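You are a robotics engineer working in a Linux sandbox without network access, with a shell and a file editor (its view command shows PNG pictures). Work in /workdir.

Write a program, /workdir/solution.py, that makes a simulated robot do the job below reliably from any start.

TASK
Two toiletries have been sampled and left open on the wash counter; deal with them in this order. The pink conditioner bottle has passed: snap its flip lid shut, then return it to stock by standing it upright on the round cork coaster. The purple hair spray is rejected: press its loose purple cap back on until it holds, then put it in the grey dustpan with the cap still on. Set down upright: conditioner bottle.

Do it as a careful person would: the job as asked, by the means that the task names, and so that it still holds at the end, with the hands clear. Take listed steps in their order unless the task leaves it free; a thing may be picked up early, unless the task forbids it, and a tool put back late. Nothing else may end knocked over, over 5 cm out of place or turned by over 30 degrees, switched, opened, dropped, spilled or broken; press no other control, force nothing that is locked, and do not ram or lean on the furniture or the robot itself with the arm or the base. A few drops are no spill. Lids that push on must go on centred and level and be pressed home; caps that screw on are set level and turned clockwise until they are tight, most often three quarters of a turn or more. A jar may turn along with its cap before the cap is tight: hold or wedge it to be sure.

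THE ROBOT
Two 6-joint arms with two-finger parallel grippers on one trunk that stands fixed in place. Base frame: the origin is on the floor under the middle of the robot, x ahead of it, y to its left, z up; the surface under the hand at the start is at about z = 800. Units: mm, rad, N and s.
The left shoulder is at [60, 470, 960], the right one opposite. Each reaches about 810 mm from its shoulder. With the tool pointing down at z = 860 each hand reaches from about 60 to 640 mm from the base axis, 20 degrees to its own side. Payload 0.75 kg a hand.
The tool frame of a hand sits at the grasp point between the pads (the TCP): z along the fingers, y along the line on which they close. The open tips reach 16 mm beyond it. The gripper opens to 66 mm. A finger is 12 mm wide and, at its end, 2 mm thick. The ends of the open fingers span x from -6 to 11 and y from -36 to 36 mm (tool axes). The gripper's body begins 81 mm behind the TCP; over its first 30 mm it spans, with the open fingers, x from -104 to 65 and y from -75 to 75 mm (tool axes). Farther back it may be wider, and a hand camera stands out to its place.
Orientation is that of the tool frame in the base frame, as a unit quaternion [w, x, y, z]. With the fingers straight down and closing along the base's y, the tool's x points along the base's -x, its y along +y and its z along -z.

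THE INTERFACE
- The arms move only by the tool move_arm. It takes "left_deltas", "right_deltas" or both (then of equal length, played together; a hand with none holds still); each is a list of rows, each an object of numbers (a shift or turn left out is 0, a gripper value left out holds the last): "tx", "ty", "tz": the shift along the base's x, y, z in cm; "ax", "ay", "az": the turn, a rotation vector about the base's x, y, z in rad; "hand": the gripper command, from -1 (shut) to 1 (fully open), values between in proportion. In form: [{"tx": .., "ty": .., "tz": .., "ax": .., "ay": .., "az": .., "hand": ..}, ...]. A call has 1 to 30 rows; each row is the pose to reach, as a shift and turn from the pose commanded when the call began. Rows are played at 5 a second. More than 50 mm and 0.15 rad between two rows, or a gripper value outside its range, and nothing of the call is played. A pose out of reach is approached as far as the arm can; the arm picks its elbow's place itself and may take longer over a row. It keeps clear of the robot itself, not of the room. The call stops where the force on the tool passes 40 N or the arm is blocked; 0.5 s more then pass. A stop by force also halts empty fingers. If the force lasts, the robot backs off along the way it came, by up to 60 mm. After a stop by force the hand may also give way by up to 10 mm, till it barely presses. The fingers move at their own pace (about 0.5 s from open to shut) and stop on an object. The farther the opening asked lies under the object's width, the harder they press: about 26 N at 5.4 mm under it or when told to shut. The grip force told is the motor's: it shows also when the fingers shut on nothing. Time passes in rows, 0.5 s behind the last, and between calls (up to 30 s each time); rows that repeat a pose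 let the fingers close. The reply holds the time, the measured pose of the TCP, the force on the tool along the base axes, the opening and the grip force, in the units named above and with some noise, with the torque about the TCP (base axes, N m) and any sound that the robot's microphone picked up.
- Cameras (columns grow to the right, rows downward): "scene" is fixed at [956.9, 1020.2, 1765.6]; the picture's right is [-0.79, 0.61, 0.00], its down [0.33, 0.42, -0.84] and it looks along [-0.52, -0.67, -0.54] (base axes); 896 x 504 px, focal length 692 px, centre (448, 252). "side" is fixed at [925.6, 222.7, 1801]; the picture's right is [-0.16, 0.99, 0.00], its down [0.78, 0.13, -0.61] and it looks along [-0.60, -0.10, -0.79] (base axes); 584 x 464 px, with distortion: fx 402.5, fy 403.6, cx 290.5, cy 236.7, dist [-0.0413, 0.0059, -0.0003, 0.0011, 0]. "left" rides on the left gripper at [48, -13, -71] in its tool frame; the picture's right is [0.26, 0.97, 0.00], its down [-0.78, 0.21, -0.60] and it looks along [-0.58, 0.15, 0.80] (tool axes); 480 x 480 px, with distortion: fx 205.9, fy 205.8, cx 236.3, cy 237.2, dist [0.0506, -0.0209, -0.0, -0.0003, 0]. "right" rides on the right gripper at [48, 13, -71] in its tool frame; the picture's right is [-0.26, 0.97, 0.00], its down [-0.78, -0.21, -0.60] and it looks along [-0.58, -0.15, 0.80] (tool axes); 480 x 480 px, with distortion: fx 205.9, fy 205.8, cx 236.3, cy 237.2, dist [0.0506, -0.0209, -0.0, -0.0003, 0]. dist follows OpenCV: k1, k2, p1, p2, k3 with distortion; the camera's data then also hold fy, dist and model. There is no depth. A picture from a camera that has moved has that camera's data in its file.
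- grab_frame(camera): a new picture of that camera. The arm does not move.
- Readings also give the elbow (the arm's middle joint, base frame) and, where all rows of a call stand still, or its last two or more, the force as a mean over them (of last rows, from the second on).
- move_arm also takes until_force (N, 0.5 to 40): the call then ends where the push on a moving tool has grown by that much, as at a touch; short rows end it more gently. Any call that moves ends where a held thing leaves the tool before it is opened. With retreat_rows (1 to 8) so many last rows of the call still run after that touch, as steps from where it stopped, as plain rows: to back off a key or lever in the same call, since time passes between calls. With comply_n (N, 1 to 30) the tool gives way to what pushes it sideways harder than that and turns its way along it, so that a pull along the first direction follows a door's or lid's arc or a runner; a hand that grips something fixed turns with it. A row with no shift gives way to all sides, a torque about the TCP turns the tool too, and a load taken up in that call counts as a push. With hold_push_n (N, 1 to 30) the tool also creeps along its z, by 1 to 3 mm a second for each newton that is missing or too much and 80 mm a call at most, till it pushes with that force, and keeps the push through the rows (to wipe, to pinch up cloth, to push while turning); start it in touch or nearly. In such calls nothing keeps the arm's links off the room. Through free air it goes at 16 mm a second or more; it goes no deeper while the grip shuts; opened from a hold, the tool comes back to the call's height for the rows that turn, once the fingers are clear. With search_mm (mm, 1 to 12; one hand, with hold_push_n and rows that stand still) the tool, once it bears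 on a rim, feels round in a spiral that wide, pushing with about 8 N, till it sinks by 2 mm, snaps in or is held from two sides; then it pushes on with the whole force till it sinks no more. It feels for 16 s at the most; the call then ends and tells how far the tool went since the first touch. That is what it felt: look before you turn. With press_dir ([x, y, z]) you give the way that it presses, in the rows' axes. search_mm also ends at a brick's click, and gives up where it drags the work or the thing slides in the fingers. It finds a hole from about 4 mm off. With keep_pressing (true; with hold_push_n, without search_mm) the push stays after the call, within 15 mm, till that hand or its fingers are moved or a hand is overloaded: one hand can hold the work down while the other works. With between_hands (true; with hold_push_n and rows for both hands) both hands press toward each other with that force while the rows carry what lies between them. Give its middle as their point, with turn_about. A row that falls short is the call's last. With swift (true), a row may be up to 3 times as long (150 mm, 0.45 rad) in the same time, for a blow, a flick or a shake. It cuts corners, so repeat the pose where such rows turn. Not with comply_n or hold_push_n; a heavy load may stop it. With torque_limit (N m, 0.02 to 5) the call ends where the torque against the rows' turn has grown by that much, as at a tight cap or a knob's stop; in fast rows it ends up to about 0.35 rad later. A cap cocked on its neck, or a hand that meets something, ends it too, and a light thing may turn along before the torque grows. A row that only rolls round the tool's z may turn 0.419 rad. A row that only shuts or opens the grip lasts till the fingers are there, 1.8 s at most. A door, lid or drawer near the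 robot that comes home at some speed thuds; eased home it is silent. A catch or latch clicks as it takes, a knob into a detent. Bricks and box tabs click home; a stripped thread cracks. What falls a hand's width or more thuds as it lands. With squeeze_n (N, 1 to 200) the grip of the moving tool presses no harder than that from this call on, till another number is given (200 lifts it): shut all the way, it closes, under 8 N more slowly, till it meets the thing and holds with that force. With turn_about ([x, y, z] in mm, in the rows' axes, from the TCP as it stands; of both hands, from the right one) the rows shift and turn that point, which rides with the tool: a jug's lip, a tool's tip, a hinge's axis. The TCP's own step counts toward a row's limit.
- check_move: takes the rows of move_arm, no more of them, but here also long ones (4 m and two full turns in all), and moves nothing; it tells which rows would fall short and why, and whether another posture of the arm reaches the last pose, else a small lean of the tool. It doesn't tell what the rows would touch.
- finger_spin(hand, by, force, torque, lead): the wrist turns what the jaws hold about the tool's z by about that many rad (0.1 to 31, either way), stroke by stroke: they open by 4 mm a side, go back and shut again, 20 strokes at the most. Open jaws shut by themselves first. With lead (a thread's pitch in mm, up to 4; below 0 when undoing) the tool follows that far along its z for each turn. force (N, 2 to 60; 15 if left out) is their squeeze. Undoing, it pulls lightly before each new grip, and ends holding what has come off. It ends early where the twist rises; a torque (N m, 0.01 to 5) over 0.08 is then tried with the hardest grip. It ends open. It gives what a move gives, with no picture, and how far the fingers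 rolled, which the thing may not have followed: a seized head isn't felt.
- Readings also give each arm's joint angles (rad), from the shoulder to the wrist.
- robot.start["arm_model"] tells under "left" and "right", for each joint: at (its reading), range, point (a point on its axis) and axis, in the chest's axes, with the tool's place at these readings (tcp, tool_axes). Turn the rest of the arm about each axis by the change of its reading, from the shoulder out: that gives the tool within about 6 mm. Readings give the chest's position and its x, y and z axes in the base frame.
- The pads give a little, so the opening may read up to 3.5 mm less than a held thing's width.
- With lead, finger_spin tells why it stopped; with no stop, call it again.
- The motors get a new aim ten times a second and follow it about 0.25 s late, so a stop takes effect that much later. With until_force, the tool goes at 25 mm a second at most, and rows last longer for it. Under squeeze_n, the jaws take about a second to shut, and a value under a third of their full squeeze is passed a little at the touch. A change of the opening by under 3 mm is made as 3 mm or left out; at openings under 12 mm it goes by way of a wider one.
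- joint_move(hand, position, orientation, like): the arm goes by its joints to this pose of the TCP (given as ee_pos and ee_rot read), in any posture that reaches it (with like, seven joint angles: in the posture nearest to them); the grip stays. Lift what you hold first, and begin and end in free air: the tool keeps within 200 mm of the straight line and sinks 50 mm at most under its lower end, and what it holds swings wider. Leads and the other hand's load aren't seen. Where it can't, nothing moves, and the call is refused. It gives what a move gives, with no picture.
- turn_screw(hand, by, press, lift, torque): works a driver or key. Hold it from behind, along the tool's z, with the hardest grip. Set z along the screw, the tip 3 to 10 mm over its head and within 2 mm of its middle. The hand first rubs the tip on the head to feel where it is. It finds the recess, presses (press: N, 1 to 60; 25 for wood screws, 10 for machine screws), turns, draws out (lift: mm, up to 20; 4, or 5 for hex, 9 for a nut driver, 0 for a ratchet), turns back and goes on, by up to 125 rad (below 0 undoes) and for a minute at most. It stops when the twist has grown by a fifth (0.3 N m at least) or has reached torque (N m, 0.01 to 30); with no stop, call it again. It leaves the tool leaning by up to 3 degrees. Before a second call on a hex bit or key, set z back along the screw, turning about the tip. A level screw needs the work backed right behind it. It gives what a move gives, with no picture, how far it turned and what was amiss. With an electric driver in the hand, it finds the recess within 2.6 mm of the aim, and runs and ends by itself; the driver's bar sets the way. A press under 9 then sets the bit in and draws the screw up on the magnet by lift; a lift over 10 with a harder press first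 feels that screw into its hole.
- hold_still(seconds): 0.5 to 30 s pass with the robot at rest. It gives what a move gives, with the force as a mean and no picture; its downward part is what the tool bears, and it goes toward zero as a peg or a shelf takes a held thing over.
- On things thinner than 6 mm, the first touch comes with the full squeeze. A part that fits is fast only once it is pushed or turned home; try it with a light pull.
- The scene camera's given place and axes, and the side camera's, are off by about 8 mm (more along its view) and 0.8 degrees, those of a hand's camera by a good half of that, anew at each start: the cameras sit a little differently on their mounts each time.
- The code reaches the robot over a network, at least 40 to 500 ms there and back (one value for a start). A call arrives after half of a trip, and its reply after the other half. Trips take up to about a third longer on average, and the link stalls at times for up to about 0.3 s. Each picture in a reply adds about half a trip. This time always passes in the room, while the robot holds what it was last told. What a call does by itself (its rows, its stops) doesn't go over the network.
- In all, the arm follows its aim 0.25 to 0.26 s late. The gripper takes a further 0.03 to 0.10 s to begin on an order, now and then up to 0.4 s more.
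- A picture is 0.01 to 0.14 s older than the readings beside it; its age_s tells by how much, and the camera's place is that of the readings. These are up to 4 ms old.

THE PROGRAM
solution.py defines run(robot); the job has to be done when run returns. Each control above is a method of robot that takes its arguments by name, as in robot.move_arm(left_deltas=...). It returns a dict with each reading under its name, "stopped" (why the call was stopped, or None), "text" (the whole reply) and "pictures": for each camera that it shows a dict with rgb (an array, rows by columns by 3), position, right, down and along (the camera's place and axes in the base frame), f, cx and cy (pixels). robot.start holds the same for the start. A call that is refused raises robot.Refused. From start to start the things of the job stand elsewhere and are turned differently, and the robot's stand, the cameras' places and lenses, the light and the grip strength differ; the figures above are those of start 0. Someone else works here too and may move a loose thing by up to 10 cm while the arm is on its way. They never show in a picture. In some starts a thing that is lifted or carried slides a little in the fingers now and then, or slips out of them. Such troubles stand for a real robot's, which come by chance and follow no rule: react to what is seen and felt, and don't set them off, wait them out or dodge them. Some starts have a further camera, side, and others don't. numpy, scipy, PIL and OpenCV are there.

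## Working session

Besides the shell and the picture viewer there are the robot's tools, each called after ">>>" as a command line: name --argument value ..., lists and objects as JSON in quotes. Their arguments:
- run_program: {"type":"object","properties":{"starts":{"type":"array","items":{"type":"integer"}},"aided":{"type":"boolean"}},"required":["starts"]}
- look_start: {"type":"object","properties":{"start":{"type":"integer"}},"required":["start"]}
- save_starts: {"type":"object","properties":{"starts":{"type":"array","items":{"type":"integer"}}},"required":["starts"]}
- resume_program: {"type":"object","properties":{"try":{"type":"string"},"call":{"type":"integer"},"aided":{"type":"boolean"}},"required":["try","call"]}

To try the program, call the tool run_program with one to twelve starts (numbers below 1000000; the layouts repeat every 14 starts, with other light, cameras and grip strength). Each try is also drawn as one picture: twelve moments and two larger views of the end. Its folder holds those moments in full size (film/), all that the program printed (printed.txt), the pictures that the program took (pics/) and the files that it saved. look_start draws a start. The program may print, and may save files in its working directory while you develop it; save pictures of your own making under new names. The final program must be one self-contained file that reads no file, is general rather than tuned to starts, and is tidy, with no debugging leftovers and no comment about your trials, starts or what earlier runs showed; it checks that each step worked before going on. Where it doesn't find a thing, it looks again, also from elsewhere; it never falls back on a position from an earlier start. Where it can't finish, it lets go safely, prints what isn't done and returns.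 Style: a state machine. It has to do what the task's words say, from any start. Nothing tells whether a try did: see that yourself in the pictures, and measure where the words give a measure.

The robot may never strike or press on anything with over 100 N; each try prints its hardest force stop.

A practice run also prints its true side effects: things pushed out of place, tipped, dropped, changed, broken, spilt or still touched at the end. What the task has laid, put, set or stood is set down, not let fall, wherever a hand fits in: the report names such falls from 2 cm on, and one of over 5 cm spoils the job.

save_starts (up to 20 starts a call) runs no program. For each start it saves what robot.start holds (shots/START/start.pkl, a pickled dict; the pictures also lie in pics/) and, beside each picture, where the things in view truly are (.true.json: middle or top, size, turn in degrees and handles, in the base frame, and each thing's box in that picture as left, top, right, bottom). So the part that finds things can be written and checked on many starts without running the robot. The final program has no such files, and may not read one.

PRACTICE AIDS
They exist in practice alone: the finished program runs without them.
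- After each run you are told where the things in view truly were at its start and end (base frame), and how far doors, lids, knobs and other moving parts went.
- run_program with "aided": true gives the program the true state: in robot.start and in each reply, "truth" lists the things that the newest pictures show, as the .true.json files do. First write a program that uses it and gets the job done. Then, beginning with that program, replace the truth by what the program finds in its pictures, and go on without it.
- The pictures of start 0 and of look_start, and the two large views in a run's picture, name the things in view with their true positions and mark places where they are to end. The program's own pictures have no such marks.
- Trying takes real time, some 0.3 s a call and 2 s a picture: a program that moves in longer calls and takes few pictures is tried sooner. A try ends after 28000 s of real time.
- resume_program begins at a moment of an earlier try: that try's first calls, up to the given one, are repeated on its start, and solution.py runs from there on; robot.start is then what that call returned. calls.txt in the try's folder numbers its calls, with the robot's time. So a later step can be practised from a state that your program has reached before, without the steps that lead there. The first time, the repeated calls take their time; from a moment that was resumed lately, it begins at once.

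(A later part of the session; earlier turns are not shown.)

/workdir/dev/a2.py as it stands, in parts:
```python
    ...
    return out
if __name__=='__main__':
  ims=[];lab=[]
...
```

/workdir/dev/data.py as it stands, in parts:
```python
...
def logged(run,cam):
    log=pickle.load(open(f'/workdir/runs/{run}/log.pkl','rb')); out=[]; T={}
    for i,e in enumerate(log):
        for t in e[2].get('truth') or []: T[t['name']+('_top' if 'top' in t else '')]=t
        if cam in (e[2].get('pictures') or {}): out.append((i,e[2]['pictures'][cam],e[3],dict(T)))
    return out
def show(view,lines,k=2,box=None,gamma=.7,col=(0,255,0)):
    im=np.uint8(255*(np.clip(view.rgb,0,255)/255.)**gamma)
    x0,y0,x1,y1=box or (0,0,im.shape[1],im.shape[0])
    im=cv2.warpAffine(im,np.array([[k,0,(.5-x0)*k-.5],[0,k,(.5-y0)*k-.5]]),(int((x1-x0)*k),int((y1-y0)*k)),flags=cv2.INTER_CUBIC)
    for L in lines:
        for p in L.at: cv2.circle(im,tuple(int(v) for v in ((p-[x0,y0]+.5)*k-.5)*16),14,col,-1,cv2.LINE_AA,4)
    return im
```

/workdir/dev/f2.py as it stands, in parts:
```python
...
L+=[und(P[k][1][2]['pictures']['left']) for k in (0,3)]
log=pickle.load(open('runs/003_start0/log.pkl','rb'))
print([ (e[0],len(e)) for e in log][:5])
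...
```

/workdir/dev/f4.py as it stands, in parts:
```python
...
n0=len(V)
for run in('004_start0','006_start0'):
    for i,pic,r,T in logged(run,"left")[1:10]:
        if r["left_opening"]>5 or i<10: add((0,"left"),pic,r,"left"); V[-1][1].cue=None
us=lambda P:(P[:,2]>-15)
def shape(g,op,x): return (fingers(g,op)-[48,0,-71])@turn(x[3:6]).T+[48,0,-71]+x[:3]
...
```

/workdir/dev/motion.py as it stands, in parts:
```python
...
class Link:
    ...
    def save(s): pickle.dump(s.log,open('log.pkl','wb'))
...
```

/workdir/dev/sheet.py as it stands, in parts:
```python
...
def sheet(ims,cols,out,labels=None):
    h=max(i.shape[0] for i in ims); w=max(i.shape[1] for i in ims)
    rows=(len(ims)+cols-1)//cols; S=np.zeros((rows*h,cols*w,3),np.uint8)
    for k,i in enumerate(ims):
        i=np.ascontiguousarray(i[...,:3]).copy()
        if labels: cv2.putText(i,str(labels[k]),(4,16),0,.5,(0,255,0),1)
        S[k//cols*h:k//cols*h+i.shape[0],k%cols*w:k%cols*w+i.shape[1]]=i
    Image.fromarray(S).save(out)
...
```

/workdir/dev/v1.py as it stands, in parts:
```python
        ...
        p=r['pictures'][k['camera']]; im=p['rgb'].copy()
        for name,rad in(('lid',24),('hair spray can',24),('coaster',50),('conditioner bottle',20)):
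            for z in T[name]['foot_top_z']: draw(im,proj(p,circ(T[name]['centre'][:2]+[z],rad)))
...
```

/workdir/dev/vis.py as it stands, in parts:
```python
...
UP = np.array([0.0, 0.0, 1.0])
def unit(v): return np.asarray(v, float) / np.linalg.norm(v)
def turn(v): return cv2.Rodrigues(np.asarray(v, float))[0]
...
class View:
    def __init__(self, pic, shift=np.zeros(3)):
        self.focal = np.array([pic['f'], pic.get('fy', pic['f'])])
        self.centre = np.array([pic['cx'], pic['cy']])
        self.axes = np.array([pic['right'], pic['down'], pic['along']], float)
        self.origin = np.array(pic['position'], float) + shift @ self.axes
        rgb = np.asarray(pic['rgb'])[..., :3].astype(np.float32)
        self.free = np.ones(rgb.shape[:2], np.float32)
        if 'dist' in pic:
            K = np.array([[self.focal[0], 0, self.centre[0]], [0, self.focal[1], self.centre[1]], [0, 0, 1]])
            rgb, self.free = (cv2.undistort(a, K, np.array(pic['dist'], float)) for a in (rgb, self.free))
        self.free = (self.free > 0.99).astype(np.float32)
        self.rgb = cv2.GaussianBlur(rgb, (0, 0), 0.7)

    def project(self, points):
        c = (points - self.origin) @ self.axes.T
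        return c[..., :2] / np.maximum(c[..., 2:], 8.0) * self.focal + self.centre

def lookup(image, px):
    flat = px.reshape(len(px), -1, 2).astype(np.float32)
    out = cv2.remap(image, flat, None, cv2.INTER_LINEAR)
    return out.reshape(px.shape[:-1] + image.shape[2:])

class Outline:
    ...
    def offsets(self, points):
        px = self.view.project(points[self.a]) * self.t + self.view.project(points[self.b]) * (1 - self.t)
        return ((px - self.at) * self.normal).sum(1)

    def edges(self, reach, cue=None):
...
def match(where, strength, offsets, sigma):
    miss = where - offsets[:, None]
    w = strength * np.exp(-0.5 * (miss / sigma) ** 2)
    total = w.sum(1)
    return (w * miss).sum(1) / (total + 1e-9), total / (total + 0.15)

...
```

View /workdir/dev/s.png

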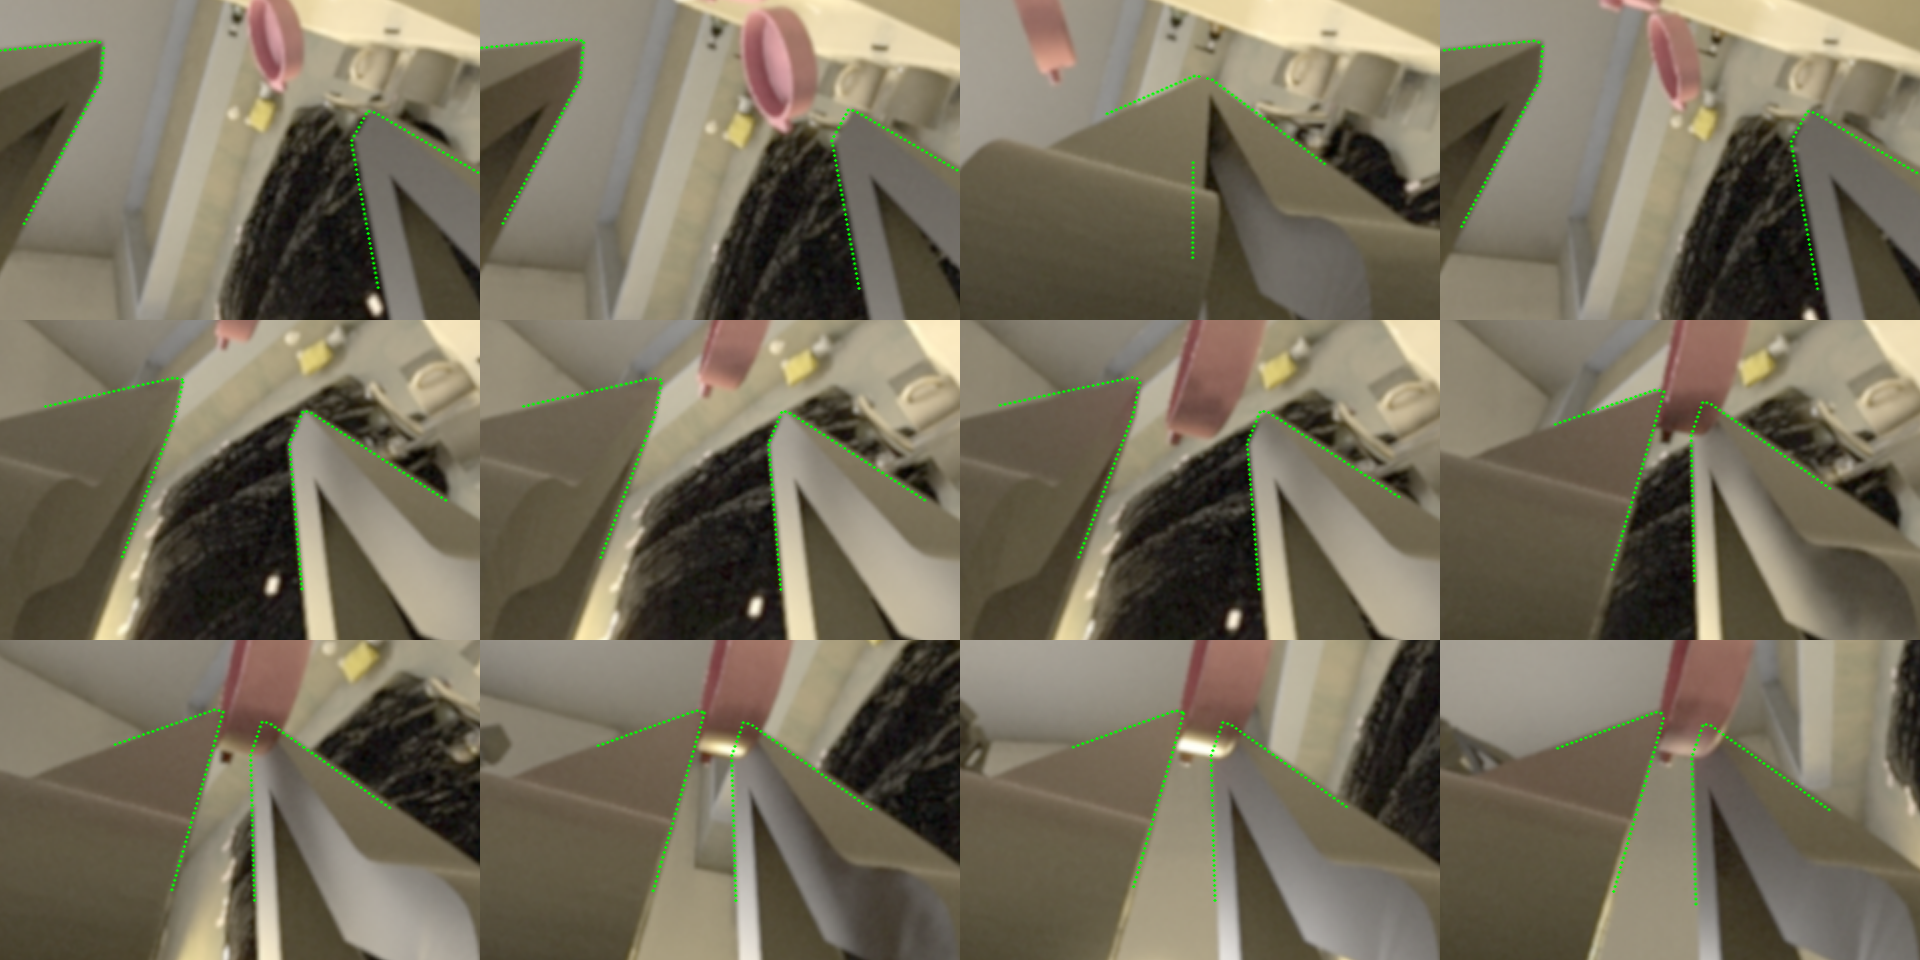

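```bash
cd /workdir; cat > dev/g1.py <<'E'
import sys; sys.path.insert(0,'dev')
from vis import *; from data import *; from sheet import sheet
SH={'left':np.array([1.4,-1.3,-3.5]),'right':np.array([1.4,2.1,-2.6])}
def mk(pic,r,side):
    v=View(pic); p,R,op=tcp(r,side); v.origin=v.origin+R@SH[side]; return v
def flat(v,base,h,w=60,k=4):
    u=v.origin-base; u[2]=0; d=np.linalg.norm(u); u=unit(u); s=np.cross(UP,u)
    a,z=np.meshgrid(np.arange(-w,w,1/k),np.arange(h+15,-25,-1/k))
    P=base+a[...,None]*s+z[...,None]*UP
    im=np.uint8(255*(np.clip(lookup(v.rgb,v.project(P)),0,255)/255)**.7)
    for zz in range(0,h+10,20): y=int((h+15-zz)*k); cv2.line(im,(0,y),(10,y),(0,255,0)); cv2.putText(im,str(zz),(12,y+4),0,.4,(0,255,0))
    cv2.putText(im,'%.0f %.0f'%(d,v.origin[2]-800),(100,20),0,.5,(0,255,0))
    return im
if __name__=='__main__':
  ims=[]
  for run,side in(('003_start0','left'),('004_start0','left'),('006_start0','left'),('007_start0','left'),('003_start0','right'),('008_start0','right')):
    try: Ls=logged(run,side)
    except Exception as e: print(run,e); continue
    for i,pic,r,T in Ls:
        print(run,side,i,np.round(pic['position']),np.round(pic['along'],2),r[side+'_opening'],[ (n[:6],T[n]['centre'],T[n].get('tilt',T[n].get('now'))) for n in (('conditioner bottle','conditioner bottle flip lid') if side=='left' else('lid','hair spray can')) if n in T])
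E
python3 dev/g1.py 2>&1 | cut -c1-200; ls runs/003_start0
```

```text
003_start0 left 0 [ 239.  607. 1204.] [ 0.56  0.14 -0.82] 66.0 [('condit', [530.0, 70.0, 897.0], 0), ('condit', [565.0, 70.0, 1012.0], 120.0)]
003_start0 left 19 [ 306.  244. 1116.] [ 0.84 -0.52 -0.15] 66.0 [('condit', [530.0, 70.0, 897.0], 0), ('condit', [565.0, 70.0, 1012.0], 120.0)]
003_start0 left 22 [ 369.  194. 1065.] [ 0.84 -0.52 -0.16] 66.0 [('condit', [530.0, 70.0, 897.0], 0), ('condit', [565.0, 70.0, 1012.0], 120.0)]
003_start0 left 25 [ 406.  158. 1036.] [ 0.84 -0.52 -0.16] 66.0 [('condit', [530.0, 70.0, 897.0], 0), ('condit', [565.0, 70.0, 1012.0], 120.0)]
004_start0 left 0 [ 239.  607. 1204.] [ 0.56  0.14 -0.82] 66.0 [('condit', [530.0, 70.0, 897.0], 0), ('condit', [565.0, 70.0, 1012.0], 120.0)]
004_start0 left 4 [ 482.  249. 1017.] [ 0.35 -0.92  0.2 ] 66.0 [('condit', [530.0, 70.0, 897.0], 0), ('condit', [565.0, 70.0, 1012.0], 120.0)]
004_start0 left 6 [ 490.  203. 1013.] [ 0.35 -0.92  0.18] 66.0 [('condit', [530.0, 70.0, 897.0], 0), ('condit', [565.0, 70.0, 1012.0], 120.0)]
004_start0 left 9 [ 568.  200. 1009.] [ 0.35 -0.92  0.18] 0.0 [('condit', [530.0, 70.0, 897.0], 0), ('condit', [565.0, 70.0, 1012.0], 120.0)]
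004_start0 left 13 [ 566.  159. 1012.] [ 0.35 -0.92  0.19] 0.0 [('condit', [530.0, 70.0, 897.0], 0), ('condit', [565.0, 70.0, 1012.0], 120.0)]
004_start0 left 15 [554. 157. 990.] [ 0.36 -0.92  0.16] 0.0 [('condit', [530.0, 70.0, 897.0], 0), ('condit', [565.0, 70.0, 1012.0], 120.0)]
004_start0 left 17 [ 542.  158. 1016.] [ 0.36 -0.92  0.18] 0.0 [('condit', [530.0, 70.0, 897.0], 0), ('condit', [561.0, 70.0, 1014.0], 107.7)]
004_start0 left 19 [ 530.  158. 1018.] [ 0.35 -0.92  0.19] 0.0 [('condit', [526.0, 70.0, 898.0], 3), ('condit', [550.0, 70.0, 1016.0], 106.3)]
004_start0 left 21 [ 522.  159. 1020.] [ 0.35 -0.92  0.19] 0.0 [('condit', [522.0, 70.0, 898.0], 5), ('condit', [542.0, 70.0, 1018.0], 105.8)]
004_start0 left 23 [ 509.  158. 1020.] [ 0.35 -0.92  0.18] 0.0 [('condit', [517.0, 69.0, 899.0], 8), ('condit', [531.0, 69.0, 1019.0], 105.8)]
004_start0 left 25 [ 501.  159. 1017.] [ 0.35 -0.92  0.19] 0.0 [('condit', [513.0, 69.0, 899.0], 10), ('condit', [522.0, 69.0, 1019.0], 105.7)]
004_start0 left 27 [ 495.  158. 1012.] [ 0.36 -0.92  0.18] 0.0 [('condit', [509.0, 69.0, 899.0], 13), ('condit', [512.0, 69.0, 1020.0], 105.7)]
004_start0 left 36 [492. 158. 994.] [ 0.35 -0.91  0.22] 0.0 [('condit', [457.0, 71.0, 861.0], 63), ('condit', [367.0, 87.0, 941.0], 105.4)]
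004_start0 left 39 [ 495.  158. 1023.] [ 0.35 -0.92  0.17] 0.0 [('condit', [457.0, 71.0, 861.0], 63), ('condit', [367.0, 87.0, 941.0], 105.4)]
004_start0 left 41 [ 495.  198. 1008.] [ 0.36 -0.92  0.17] 66.0 [('condit', [457.0, 71.0, 861.0], 63), ('condit', [367.0, 87.0, 941.0], 105.4)]
006_start0 left 0 [ 239.  607. 1204.] [ 0.56  0.14 -0.82] 66.0 [('condit', [530.0, 70.0, 897.0], 0), ('condit', [565.0, 70.0, 1012.0], 120.0)]
006_start0 left 3 [ 504.  250. 1004.] [ 0.32 -0.93  0.19] 66.0 [('condit', [530.0, 70.0, 897.0], 0), ('condit', [565.0, 70.0, 1012.0], 120.0)]
006_start0 left 6 [533. 200. 980.] [ 0.42 -0.8   0.43] 30.0 [('condit', [530.0, 70.0, 897.0], 0), ('condit', [565.0, 70.0, 1012.0], 120.0)]
006_start0 left 8 [533. 170. 981.] [ 0.41 -0.8   0.43] 30.0 [('condit', [530.0, 70.0, 897.0], 0), ('condit', [565.0, 70.0, 1012.0], 120.0)]
006_start0 left 10 [533. 146. 980.] [ 0.42 -0.8   0.42] 30.0 [('condit', [530.0, 70.0, 897.0], 0), ('condit', [565.0, 70.0, 1012.0], 120.0)]
006_start0 left 12 [533. 146. 981.] [ 0.43 -0.8   0.42] 9.6 [('condit', [530.0, 70.0, 897.0], 0), ('condit', [566.0, 70.0, 1011.0], 124.0)]
006_start0 left 14 [538. 146. 979.] [ 0.3  -0.8   0.52] 9.6 [('condit', [532.0, 70.0, 898.0], 1), ('condit', [565.0, 70.0, 1014.0], 107.1)]
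006_start0 left 16 [544. 147. 977.] [ 0.15 -0.8   0.58] 9.6 [('condit', [535.0, 70.0, 898.0], 3), ('condit', [565.0, 71.0, 1016.0], 90.0)]
006_start0 left 18 [550. 147. 976.] [-0.01 -0.8   0.6 ] 9.6 [('condit', [537.0, 70.0, 898.0], 4), ('condit', [564.0, 71.0, 1016.0], 73.8)]
006_start0 left 20 [556. 147. 973.] [-0.16 -0.8   0.58] 9.6 [('condit', [539.0, 70.0, 898.0], 5), ('condit', [563.0, 72.0, 1015.0], 57.5)]
006_start0 left 22 [558. 148. 973.] [-0.25 -0.8   0.54] 9.6 [('condit', [540.0, 70.0, 898.0], 6), ('condit', [561.0, 72.0, 1014.0], 47.4)]
006_start0 left 24 [558. 147. 974.] [-0.26 -0.8   0.54] 15.6 [('condit', [538.0, 69.0, 898.0], 4), ('condit', [557.0, 70.0, 1014.0], 50.2)]
006_start0 left 26 [561. 188. 972.] [-0.24 -0.8   0.54] 15.6 [('condit', [532.0, 69.0, 897.0], 1), ('condit', [547.0, 70.0, 1016.0], 61.7)]
007_start0 left 4 [ 503.  220. 1038.] [ 0.3  -0.93  0.2 ] 0.0 [('condit', [530.0, 69.0, 897.0], 0), ('condit', [545.0, 70.0, 1016.0], 61.7)]
007_start0 left 6 [ 510.  162. 1035.] [ 0.32 -0.93  0.18] 0.0 [('condit', [530.0, 69.0, 897.0], 0), ('condit', [545.0, 70.0, 1016.0], 61.7)]
007_start0 left 8 [ 508.  162. 1020.] [ 0.32 -0.93  0.18] 0.0 [('condit', [530.0, 69.0, 897.0], 0), ('condit', [542.0, 70.0, 1015.0], 52.8)]
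007_start0 left 10 [ 504.  162. 1015.] [ 0.33 -0.93  0.19] 0.0 [('condit', [530.0, 69.0, 897.0], 0), ('condit', [539.0, 70.0, 1013.0], 44.8)]
007_start0 left 12 [ 497.  163. 1001.] [ 0.32 -0.93  0.19] 0.0 [('condit', [530.0, 69.0, 897.0], 0), ('condit', [531.0, 69.0, 1004.0], 11.1)]
007_start0 left 14 [497. 162. 996.] [ 0.32 -0.93  0.19] 0.0 [('condit', [530.0, 69.0, 897.0], 0), ('condit', [530.0, 69.0, 1000.0], -0.0)]
007_start0 left 16 [497. 161. 995.] [ 0.32 -0.93  0.2 ] 0.0 [('condit', [530.0, 69.0, 897.0], 0), ('condit', [530.0, 69.0, 1000.0], -0.0)]
007_start0 left 18 [ 497.  161. 1025.] [ 0.32 -0.93  0.2 ] 0.0 [('condit', [530.0, 69.0, 897.0], 0), ('condit', [530.0, 69.0, 1000.0], -0.0)]
007_start0 left 20 [ 504.  232. 1015.] [ 0.32 -0.93  0.18] 66.0 [('condit', [530.0, 69.0, 897.0], 0), ('condit', [530.0, 69.0, 1000.0], -0.0)]
007_start0 left 22 [519. 236. 971.] [ 0.16 -0.98  0.1 ] 66.0 [('condit', [530.0, 69.0, 897.0], 0), ('condit', [530.0, 69.0, 1000.0], -0.0)]
007_start0 left 24 [515. 154. 920.] [ 0.14 -0.99  0.09] 66.0 [('condit', [530.0, 69.0, 897.0], 0), ('condit', [530.0, 69.0, 1000.0], -0.0)]
007_start0 left 26 [516. 153. 920.] [ 0.14 -0.99  0.1 ] 43.2 [('condit', [534.0, 69.0, 898.0], 1), ('condit', [535.0, 69.0, 1000.0], -0.0)]
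007_start0 left 28 [ 520.  157. 1012.] [ 0.15 -0.98  0.09] 43.2 [('condit', [536.0, 74.0, 988.0], 2), ('condit', [539.0, 73.0, 1091.0], -0.0)]
007_start0 left 31 [ 337.  206. 1012.] [ 0.15 -0.98  0.1 ] 43.2 [('condit', [355.0, 120.0, 988.0], 2), ('condit', [357.0, 120.0, 1091.0], -0.0)]
007_start0 left 33 [337. 206. 947.] [ 0.15 -0.98  0.1 ] 43.2 [('condit', [357.0, 119.0, 925.0], 2), ('condit', [360.0, 119.0, 1027.0], -0.0)]
007_start0 left 40 [338. 274. 959.] [ 0.16 -0.98  0.1 ] 66.0 [('condit', [358.0, 118.0, 903.0], 0), ('condit', [358.0, 118.0, 1006.0], -0.0)]
003_start0 right 0 [ 240. -195. 1247.] [ 0.57 -0.16 -0.8 ] 66.0 [('lid', [340.0, -280.0, 821.0], 0), ('hair s', [437.0, -367.0, 877.0], 0)]
003_start0 right 3 [ 290. -296. 1072.] [ 0.57  0.16 -0.8 ] 66.0 [('lid', [340.0, -280.0, 821.0], 0), ('hair s', [437.0, -367.0, 877.0], 0)]
003_start0 right 6 [ 292. -293. 1000.] [ 0.58  0.16 -0.8 ] 66.0 [('lid', [340.0, -280.0, 821.0], 0), ('hair s', [437.0, -367.0, 877.0], 0)]
003_start0 right 9 [ 291. -294.  949.] [ 0.57  0.15 -0.81] 66.0 [('lid', [340.0, -280.0, 821.0], 0), ('hair s', [437.0, -367.0, 877.0], 0)]
003_start0 right 13 [ 391. -381. 1082.] [ 0.57  0.16 -0.8 ] 66.0 [('lid', [340.0, -280.0, 821.0], 0), ('hair s', [437.0, -367.0, 877.0], 0)]
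003_start0 right 16 [ 425. -361. 1081.] [ 0.57  0.15 -0.8 ] 66.0 [('lid', [340.0, -280.0, 821.0], 0), ('hair s', [437.0, -367.0, 877.0], 0)]
008_start0 right 0 [ 240. -195. 1247.] [ 0.57 -0.16 -0.8 ] 66.0 [('lid', [340.0, -280.0, 821.0], 0), ('hair s', [437.0, -367.0, 877.0], 0)]
008_start0 right 2 [ 284. -396. 1066.] [ 0.98  0.11 -0.17] 66.0 [('lid', [340.0, -280.0, 821.0], 0), ('hair s', [437.0, -367.0, 877.0], 0)]
008_start0 right 4 [ 318. -389. 1010.] [ 0.98  0.11 -0.16] 66.0 [('lid', [340.0, -280.0, 821.0], 0), ('hair s', [437.0, -367.0, 877.0], 0)]
008_start0 right 6 [ 205. -357. 1015.] [ 0.89  0.42 -0.15] 66.0 [('lid', [340.0, -280.0, 821.0], 0), ('hair s', [437.0, -367.0, 877.0], 0)]
008_start0 right 8 [ 208. -353.  906.] [ 0.89  0.43 -0.17] 66.0 [('lid', [340.0, -280.0, 821.0], 0), ('hair s', [437.0, -367.0, 877.0], 0)]
008_start0 right 10 [ 237. -337.  875.] [ 0.9   0.41 -0.17] 66.0 [('lid', [340.0, -280.0, 821.0], 0), ('hair s', [437.0, -367.0, 877.0], 0)]
008_start0 right 12 [ 262. -317.  843.] [ 0.89  0.42 -0.17] 66.0 [('lid', [342.0, -281.0, 821.0], 0), ('hair s', [437.0, -367.0, 877.0], 0)]
008_start0 right 14 [ 262. -317.  843.] [ 0.89  0.43 -0.16] 44.7 [('lid', [347.0, -287.0, 823.0], 2), ('hair s', [437.0, -367.0, 877.0], 0)]
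008_start0 right 16 [ 265. -317.  905.] [ 0.9   0.41 -0.16] 44.4 [('lid', [348.0, -287.0, 882.0], 2), ('hair s', [437.0, -367.0, 877.0], 0)]
008_start0 right 19 [ 351. -378. 1016.] [ 0.98  0.11 -0.17] 44.4 [('lid', [439.0, -372.0, 991.0], 2), ('hair s', [437.0, -367.0, 877.0], 0)]
008_start0 right 21 [ 350. -374. 1009.] [ 0.98  0.11 -0.17] 44.4 [('lid', [438.0, -367.0, 985.0], 2), ('hair s', [437.0, -367.0, 877.0], 0)]
008_start0 right 23 [ 349. -372. 1008.] [ 0.98  0.11 -0.15] 44.4 [('lid', [437.0, -366.0, 985.0], 3), ('hair s', [437.0, -367.0, 877.0], 0)]
008_start0 right 25 [ 349. -373.  998.] [ 0.98  0.11 -0.17] 45.6 [('lid', [437.0, -367.0, 974.0], 2), ('hair s', [437.0, -367.0, 877.0], 0)]
008_start0 right 27 [ 348. -373.  990.] [ 0.98  0.12 -0.16] 46.2 [('lid', [436.0, -367.0, 966.0], 2), ('hair s', [437.0, -367.0, 877.0], 0)]
008_start0 right 29 [ 349. -373.  982.] [ 0.98  0.11 -0.16] 46.2 [('lid', [437.0, -367.0, 959.0], 3), ('hair s', [437.0, -367.0, 877.0], 0)]
008_start0 right 31 [ 348. -373.  974.] [ 0.98  0.1  -0.16] 46.2 [('lid', [436.0, -368.0, 951.0], 2), ('hair s', [437.0, -367.0, 877.0], 0)]
008_start0 right 33 [ 350. -373.  970.] [ 0.98  0.1  -0.16] 46.2 [('lid', [439.0, -369.0, 946.0], 2), ('hair s', [438.0, -368.0, 877.0], 0)]
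008_start0 right 35 [ 350. -371.  968.] [ 0.98  0.12 -0.14] 46.2 [('lid', [439.0, -366.0, 945.0], 3), ('hair s', [439.0, -366.0, 877.0], 1)]
008_start0 right 37 [ 351. -372.  964.] [ 0.98  0.12 -0.13] 46.2 [('lid', [441.0, -366.0, 944.0], 0), ('hair s', [440.0, -366.0, 877.0], 1)]
008_start0 right 39 [ 351. -372.  965.] [ 0.98  0.12 -0.13] 46.2 [('lid', [440.0, -366.0, 944.0], 1), ('hair s', [439.0, -366.0, 877.0], 1)]
008_start0 right 41 [ 351. -372.  965.] [ 0.98  0.12 -0.13] 46.2 [('lid', [440.0, -366.0, 944.0], 1), ('hair s', [439.0, -366.0, 877.0], 1)]
008_start0 right 43 [ 351. -372.  964.] [ 0.98  0.12 -0.13] 46.2 [('lid', [440.0, -366.0, 944.0], 1), ('hair s', [440.0, -366.0, 877.0], 1)]
008_start0 right 45 [ 353. -370.  963.] [ 0.99  0.12 -0.12] 46.2 [('lid', [443.0, -365.0, 945.0], 1), ('hair s', [441.0, -365.0, 878.0], 1)]
008_start0 right 47 [ 355. -370.  961.] [ 0.99  0.12 -0.1 ] 46.2 [('lid', [446.0, -364.0, 945.0], 3), ('hair s', [443.0, -365.0, 878.0], 3)]
008_start0 right 49 [ 359. -368.  959.] [ 0.99  0.13 -0.06] 46.2 [('lid', [451.0, -362.0, 945.0], 4), ('hair s', [446.0, -364.0, 878.0], 4)]
008_start0 right 51 [ 351. -369.  971.] [ 0.97  0.1  -0.23] 46.2 [('lid', [437.0, -364.0, 944.0], 0), ('hair s', [437.0, -364.0, 877.0], 0)]
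calls.txt
film
film.png
log.pkl
pics
printed.txt
solution.py
```

```bash
cd /workdir; cat > dev/g2.py <<'E'
import sys; sys.path.insert(0,'dev')
from g1 import *
ims=[]
def get(run,side,i): return [e for e in logged(run,side) if e[0]==i][0]
for run,side,i,n,h in(('003_start0','left',19,'conditioner bottle',235),('003_start0','left',22,'conditioner bottle',235),('006_start0','left',3,'conditioner bottle',235),('007_start0','left',22,'conditioner bottle',235),('008_start0','right',6,'hair spray can',235)):
    _,pic,r,T=get(run,side,i); ims.append(flat(mk(pic,r,side),np.r_[T[n]['centre'][:2],800],h,k=3.2))
for run,side,i,n,h in(('008_start0','right',2,'hair spray can',170),('008_start0','right',4,'hair spray can',170),('008_start0','right',23,'hair spray can',170),('008_start0','right',10,'lid',170),('008_start0','right',12,'lid',170)):
    _,pic,r,T=get(run,side,i); ims.append(flat(mk(pic,r,side),np.r_[T[n]['centre'][:2],800],h,k=3.2))
sheet(ims,5,'dev/s.png')
E
python3 dev/g2.py
```

```text
(no output)
```

View /workdir/dev/s.png

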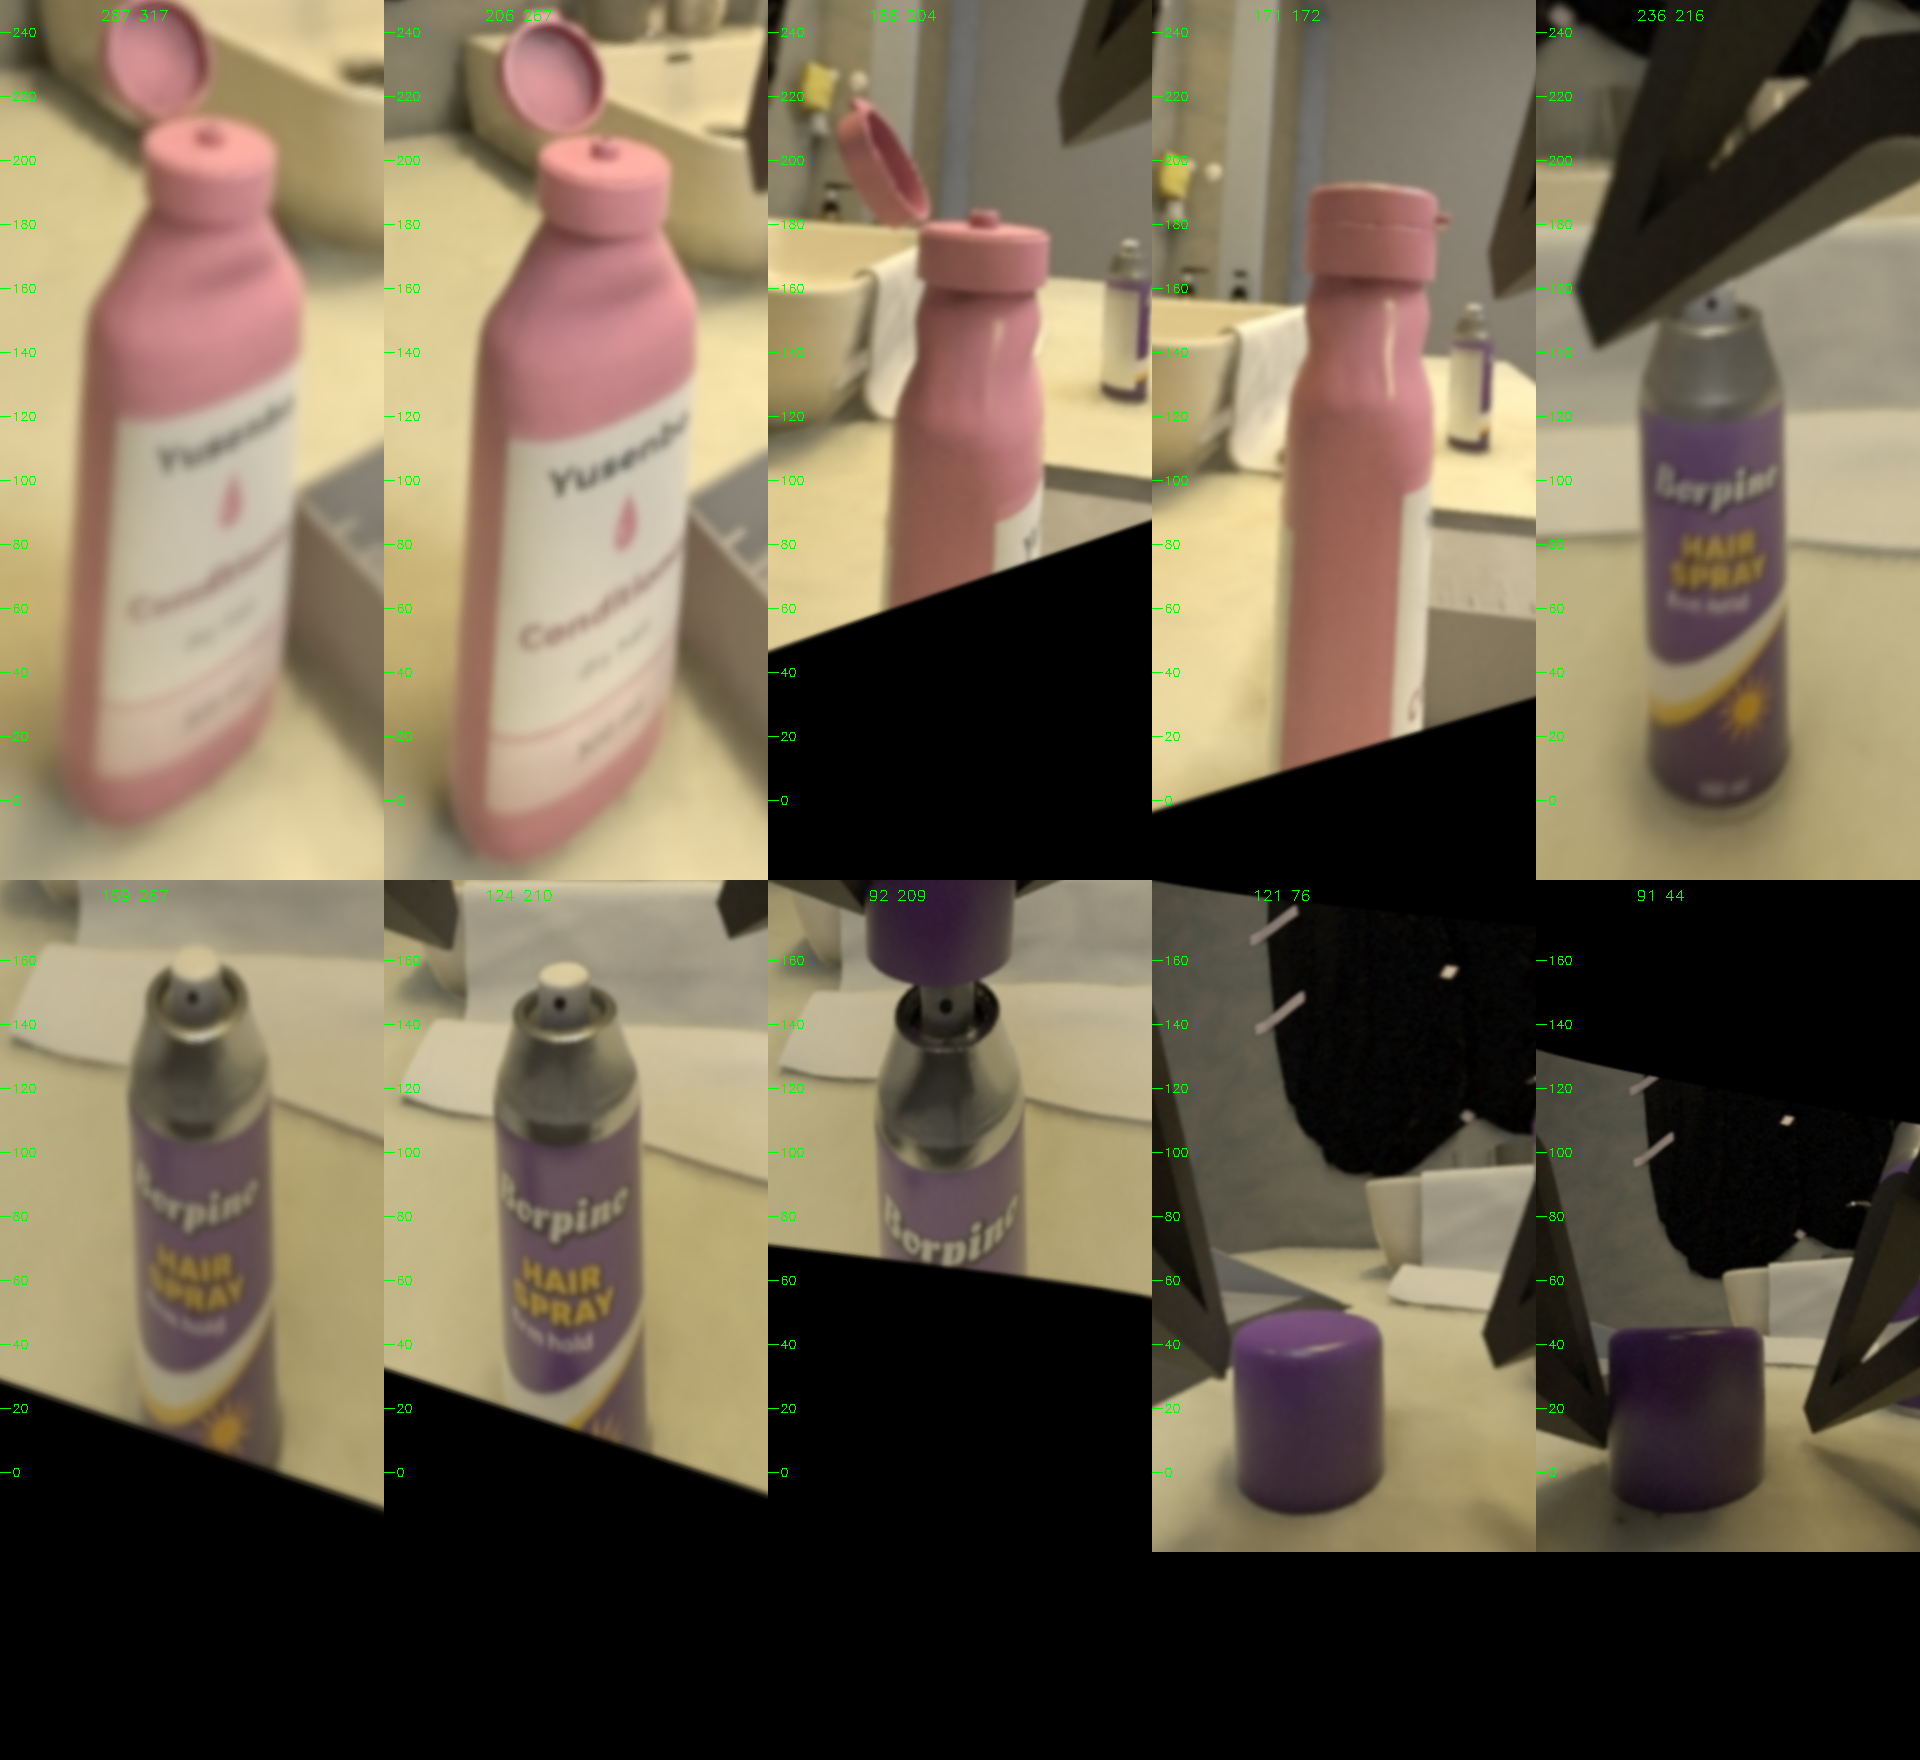

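```bash
cd /workdir; cat > dev/g3.py <<'E'
import sys; sys.path.insert(0,'dev')
from g1 import *
FING=np.array([[x,y,z] for z,xs,ys in((16.5,(-1.9,7.8),(0,2)),(-25,(-16.8,16.4),(4,19.5))) for x in xs for y in ys])
def mkv(pic,r,side):
    v=mk(pic,r,side); p,R,op=tcp(r,side); v.tcp=p
    big=np.r_[FING,[[x,y,-55] for x in(-20,24) for y in(2,45)]]
    for s in(1,-1):
        h=cv2.convexHull(np.int32(v.project(p+((big+[0,op/2,0])*[1,s,1])@R.T))); cv2.fillConvexPoly(v.free,h,0)
    l=np.log(v.rgb+6); a=l[...,0]-l[...,1]; b=l[...,2]-l[...,1]
    v.pink=np.clip((a+.5*np.minimum(b+.1,0)-.1)/.2,0,1); v.purple=np.clip((b+.1)/.25,0,1)*np.clip(a/.1,0,1)
    return v
A=np.linspace(0,2*np.pi,40,endpoint=False)
def rings(prof):
    out=[]
    for z,rx,ry,pw in prof:
        c,s=np.cos(A),np.sin(A); out.append(np.c_[rx*np.sign(c)*abs(c)**(2/pw),ry*np.sign(s)*abs(s)**(2/pw),z+0*c])
    return np.concatenate(out)
def rnd(prof): return rings([(z,r,r,2) for z,r in prof])
def span(i,j): return np.arange(40*i,40*j+40)
def place(v,P,x):
    P=P@turn([0,0,x[5]]).T+x[:3]
    return v.tcp+(P-v.tcp)@turn([x[3],x[4],0])
def bundle(local,parts,g,gsd,views,cue,usable=None,its=8,box=150):
    g=np.array(g,float); g0=g.copy(); gsd=np.array(gsd,float); n=len(g)
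    X=[]
    for v,x0,sd in views:
        best=None
        for dx in [np.zeros(3)]+[d*s*9 for d in v.axes[:2] for s in(-1,1,-2,2)]:
            x,q,L=fit(v,lambda x:place(v,local(g,x),x),parts,x0+np.r_[dx,0,0,0,0],sd,24,cue(v),usable and usable(v,x0))
            if best is None or q>best[1]: best=x,q
        X.append(best[0])
    u=np.r_[g,np.concatenate(X)]; mu=np.r_[g0,np.concatenate([w[1] for w in views])]; sd=np.r_[gsd,np.concatenate([w[2] for w in views])]+1e-6
    for it in range(its):
        sg=max(1,3-.4*it); H=np.diag(sd**-2.); b=(mu-u)/sd**2; Q=[];Ls=[]
        for k,(v,x0,_) in enumerate(views):
            idx=np.r_[0:n,n+7*k:n+7*k+7]; sh=lambda y:place(v,local(y[:n],y[n:]),y[n:]); y=u[idx]
            L=Outline(v,sh(y),parts,usable and usable(v,y[n:])); m,w=match(*L.edges(12,cue(v)),np.zeros(len(L.at)),sg); Ls.append(L)
            f0=L.offsets(sh(y)); J=np.column_stack([(L.offsets(sh(y+1e-3*e))-f0)/1e-3 for e in np.eye(n+7)])
            H[np.ix_(idx,idx)]+=.5*(J.T*w)@J; b[idx]+=.5*(J.T*w)@m; Q.append((w.mean(),np.sqrt(np.sum(w*m*m)/w.sum())))
        u+=np.linalg.solve(H,b)
    print('g',u[:n]); print('sd',np.sqrt(np.diag(np.linalg.inv(H)))[:n])
    ims=[]
    for k,(v,x0,_) in enumerate(views):
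        print(k,(u[n+7*k:n+7*k+7]-x0)*[1,1,1,57,57,57,57],np.array(Q[k]))
        c=(Ls[k].at.max(0)+Ls[k].at.min(0))/2; r=max(40,np.ptp(Ls[k].at,axis=0).max()/2+12)
        ims.append(show(v,[Ls[k]],190/r,(c[0]-r,c[1]-r,c[0]+r,c[1]+r)))
    sheet(ims,5,'dev/s.png',list(range(len(ims))))
    return u[:n]
CACHE={}
def get(run,side,i):
    if (run,side) not in CACHE: CACHE[run,side]=logged(run+'_start0',side)
    _,pic,r,T=[e for e in CACHE[run,side] if e[0]==i][0]; return mkv(pic,r,side),T
if __name__=='__main__':
  what=sys.argv[1]; views=[]
  if what=='cap':
    for run,ii in(('003',(3,6,9)),('008',(6,8,10,12,16,19,21))):
        for i in ii:
            v,T=get(run,'right',i); views.append((v,np.r_[T['lid']['centre'],0,0,0,0]-np.r_[0,0,21.5,0,0,0,0],[5,5,5,.05,.05,0,0]))
    bundle(lambda g,x:rnd([(0,g[0]),(g[2],g[1]),(g[3],g[4]),(g[6],g[5])]),[span(0,3)],[23.8,23.8,39,42,22.7,20,43],[1,1,.1,1,1,.1,.05],views,lambda v:v.purple)
  if what=='can':
    for run,ii in(('003',(3,6,13,16)),('008',(2,4,6,8,16))):
        for i in ii:
            v,T=get(run,'right',i); views.append((v,np.r_[T['hair spray can']['centre'][:2],800,0,0,0,0],[5,5,5,.05,.05,0,0]))
    bundle(lambda g,x:rnd([(g[0],g[1]),(g[2],g[1]),(g[3],g[4]),(g[5],g[6]),(g[7],g[8]),(g[9],g[8]),(138,g[10]),(g[11],g[10])]),[span(0,3),span(4,5),span(6,7)],[1,22.7,123,131,19.5,138,16,138.5,16,141,7.5,154],[1,1,3,.5,2,2,2,1,1,2,1,.1],views,lambda v:None)
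  if what=='bottle':
    for run,ii in(('003',(19,22,25)),('004',(4,6,9,13)),('006',(3,6,8,10)),('007',(4,18,20,22,24,40))):
        for i in ii:
            v,T=get(run,'left',i); views.append((v,np.r_[T['conditioner bottle']['centre'],0,0,0,np.radians(T['conditioner bottle flip lid']['now'])]-np.r_[0,0,97.5,0,0,0,0],[6,6,6,.05,.05,.04,.02]))
    def local(g,x):
        body=rings([(0,g[0],g[1],g[2]),(6,g[3],g[4],g[2]),(g[5],g[3],g[4],g[2]),(147,g[6],g[7],g[2]),(157,g[8],g[9],g[10]),(168,g[11],g[12],2.2),(177,g[13],g[13],2),(g[14],g[15],g[15],2),(g[16],g[15],g[15],2),(195,g[17],g[17],2),(g[18],g[17],g[17],2)])
        lid=rnd([(g[19],g[20]),(g[21],g[20]),(g[22],g[20]-1.2)])-[21,0,196]
        return np.r_[body,lid@turn([0,x[6],0]).T+[21,0,196]]
    def usable(v,x):
        def f(P):
            z=((P-v.tcp)@turn([x[3],x[4],0]).T+v.tcp)[:,2]-x[2]; return (z<14)|(z>112)
        return f
    bundle(local,[span(0,4),span(4,5),span(5,6),span(7,8),span(9,10),span(11,13)],[19,35,3,22,38,136,20.5,35,18,29,2.6,18.5,22,17,177,20.5,195,4.5,200,195.5,20.5,203.5,205],[3,3,1,1,.3,4,3,3,3,3,1,3,3,3,3,1,.2,1,2,1,1,1,1],views,lambda v:v.pink,usable,its=14)
E
python3 dev/g3.py cap; cp dev/s.png dev/s1.png; python3 dev/g3.py can; cp dev/s.png dev/s2.png; python3 dev/g3.py bottle; python3 -c "
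import numpy as np; from PIL import Image
a=[np.array(Image.open(f'dev/s{k}.png')) for k in(1,2)]; w=min(x.shape[1] for x in a); Image.fromarray(np.vstack([x[:,:w] for x in a])).save('dev/s1.png')"
```

```text
g [22.55 22.97 39.   41.07 22.2  19.97 43.01]
sd [0.15 0.14 0.1  0.49 0.38 0.1  0.05]
0 [ 1.88 -0.03 -1.82  0.49  2.19  0.    0.  ] [0.85 0.31]
1 [ 2.22  2.53 -1.9   1.12  1.43  0.    0.  ] [0.82 0.41]
2 [ 1.69  3.57 -1.77  1.94  0.45 -0.    0.  ] [0.83 0.27]
3 [-2.05  4.89  3.86  1.23  1.62 -0.    0.  ] [0.76 0.37]
4 [-4.62  9.47  2.2  -0.22  0.64  0.    0.  ] [0.81 0.24]
5 [-5.92  9.68  3.55  0.47  1.21 -0.    0.  ] [0.74 0.24]
6 [-5.87 10.54  2.42  1.24 -0.23 -0.    0.  ] [0.64 0.32]
7 [-3.28  8.51  1.98 -0.51  3.86 -0.    0.  ] [0.73 0.53]
8 [-1.11  5.08  2.14 -1.13  3.81 -0.    0.  ] [0.74 0.26]
9 [-1.18  4.71  2.04 -0.99  4.26 -0.    0.  ] [0.73 0.32]
g [  1.91  22.57 119.09 131.    19.5  139.94  16.13 138.5   16.16 142.13   6.74 153.99]
sd [0.9  0.18 0.97 0.5  2.   1.46 0.56 1.   0.32 0.56 0.35 0.1 ]
0 [ 3.98  2.95  0.17  0.97  1.72 -0.    0.  ] [0.82 0.42]
1 [ 4.75  4.08  0.91  1.04  1.26 -0.    0.  ] [0.83 0.46]
2 [-1.33  2.74 -5.06  3.16  2.83 -0.    0.  ] [0.71 0.51]
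3 [  0.11  -1.62 -10.48   0.88   1.58   0.     0.  ] [0.72 0.65]
4 [ 2.49  2.37  1.42  1.51  1.64 -0.    0.  ] [0.82 0.53]
5 [-2.8   4.52  1.15  1.07  2.81 -0.    0.  ] [0.82 0.46]
6 [-0.86  6.8   0.95  1.18  2.73  0.    0.  ] [0.84 0.32]
7 [ 0.52 13.62  2.13  0.    1.45 -0.    0.  ] [0.79 0.36]
8 [ 3.35  9.67  6.54 -0.48  0.7  -0.    0.  ] [0.81 0.6 ]
g [ 19.74  34.58   2.48  22.27  38.02 137.22  20.73  36.84  17.42  30.43   2.4   19.65  21.66  17.33 179.3   20.39 194.9    4.54 200.25 194.22  20.37 203.36 204.77]
sd [0.74 1.22 0.09 0.18 0.26 1.05 0.16 0.56 0.2  0.79 0.18 0.1  0.45 0.14 0.16 0.08 0.12 0.1  0.12 0.14 0.09 0.28 0.13]
0 [ -6.14 -10.27   2.48  -1.59   3.8   -0.76   0.14] [0.73 0.49]
1 [-9.04 -8.82  3.38 -1.73  4.14 -1.27 -0.73] [0.72 0.53]
2 [-8.33 -8.2   3.4  -1.61  4.22 -2.05 -1.34] [0.76 0.52]
3 [-7.94 -7.13 -6.99 -4.66  2.32 -0.7   0.15] [0.78 0.47]
4 [-7.45 -5.4  -8.08 -3.46  3.15 -0.08 -1.03] [0.81 0.45]
5 [-6.53 -4.62 -8.79 -2.51  3.15  0.05 -0.11] [0.78 0.49]
6 [-5.4  -7.07 -8.02 -2.58  3.32  0.7  -0.44] [0.83 0.33]
7 [-8.67 -5.75 -9.01 -3.6   2.85  0.11  0.19] [0.8  0.42]
8 [-10.75  -9.61 -12.2   -2.75   2.68  -1.27   0.25] [0.81 0.41]
9 [-10.25 -10.52 -12.56  -2.94   3.01  -0.4    0.44] [0.79 0.43]
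10 [ -9.72 -10.51 -11.89  -3.51   3.04  -0.66   0.7 ] [0.8  0.46]
11 [-6.49 -5.4  -9.2  -3.48  2.94  2.08  0.56] [0.82 0.45]
12 [-7.08 -2.25 -8.75 -0.59  4.03  0.7   0.55] [0.79 0.43]
13 [ -8.21  -3.44 -10.01  -2.23   3.22   2.16   0.48] [0.82 0.32]
14 [ -8.42  -3.88 -13.2   -0.36   3.09   0.16   0.5 ] [0.73 0.5 ]
15 [-7.01 -4.71 -8.92 -2.19  3.   -1.19  0.05] [0.72 0.56]
16 [-12.28  -0.65  -8.23  -2.82   2.65   0.07   0.46] [0.79 0.4 ]
```

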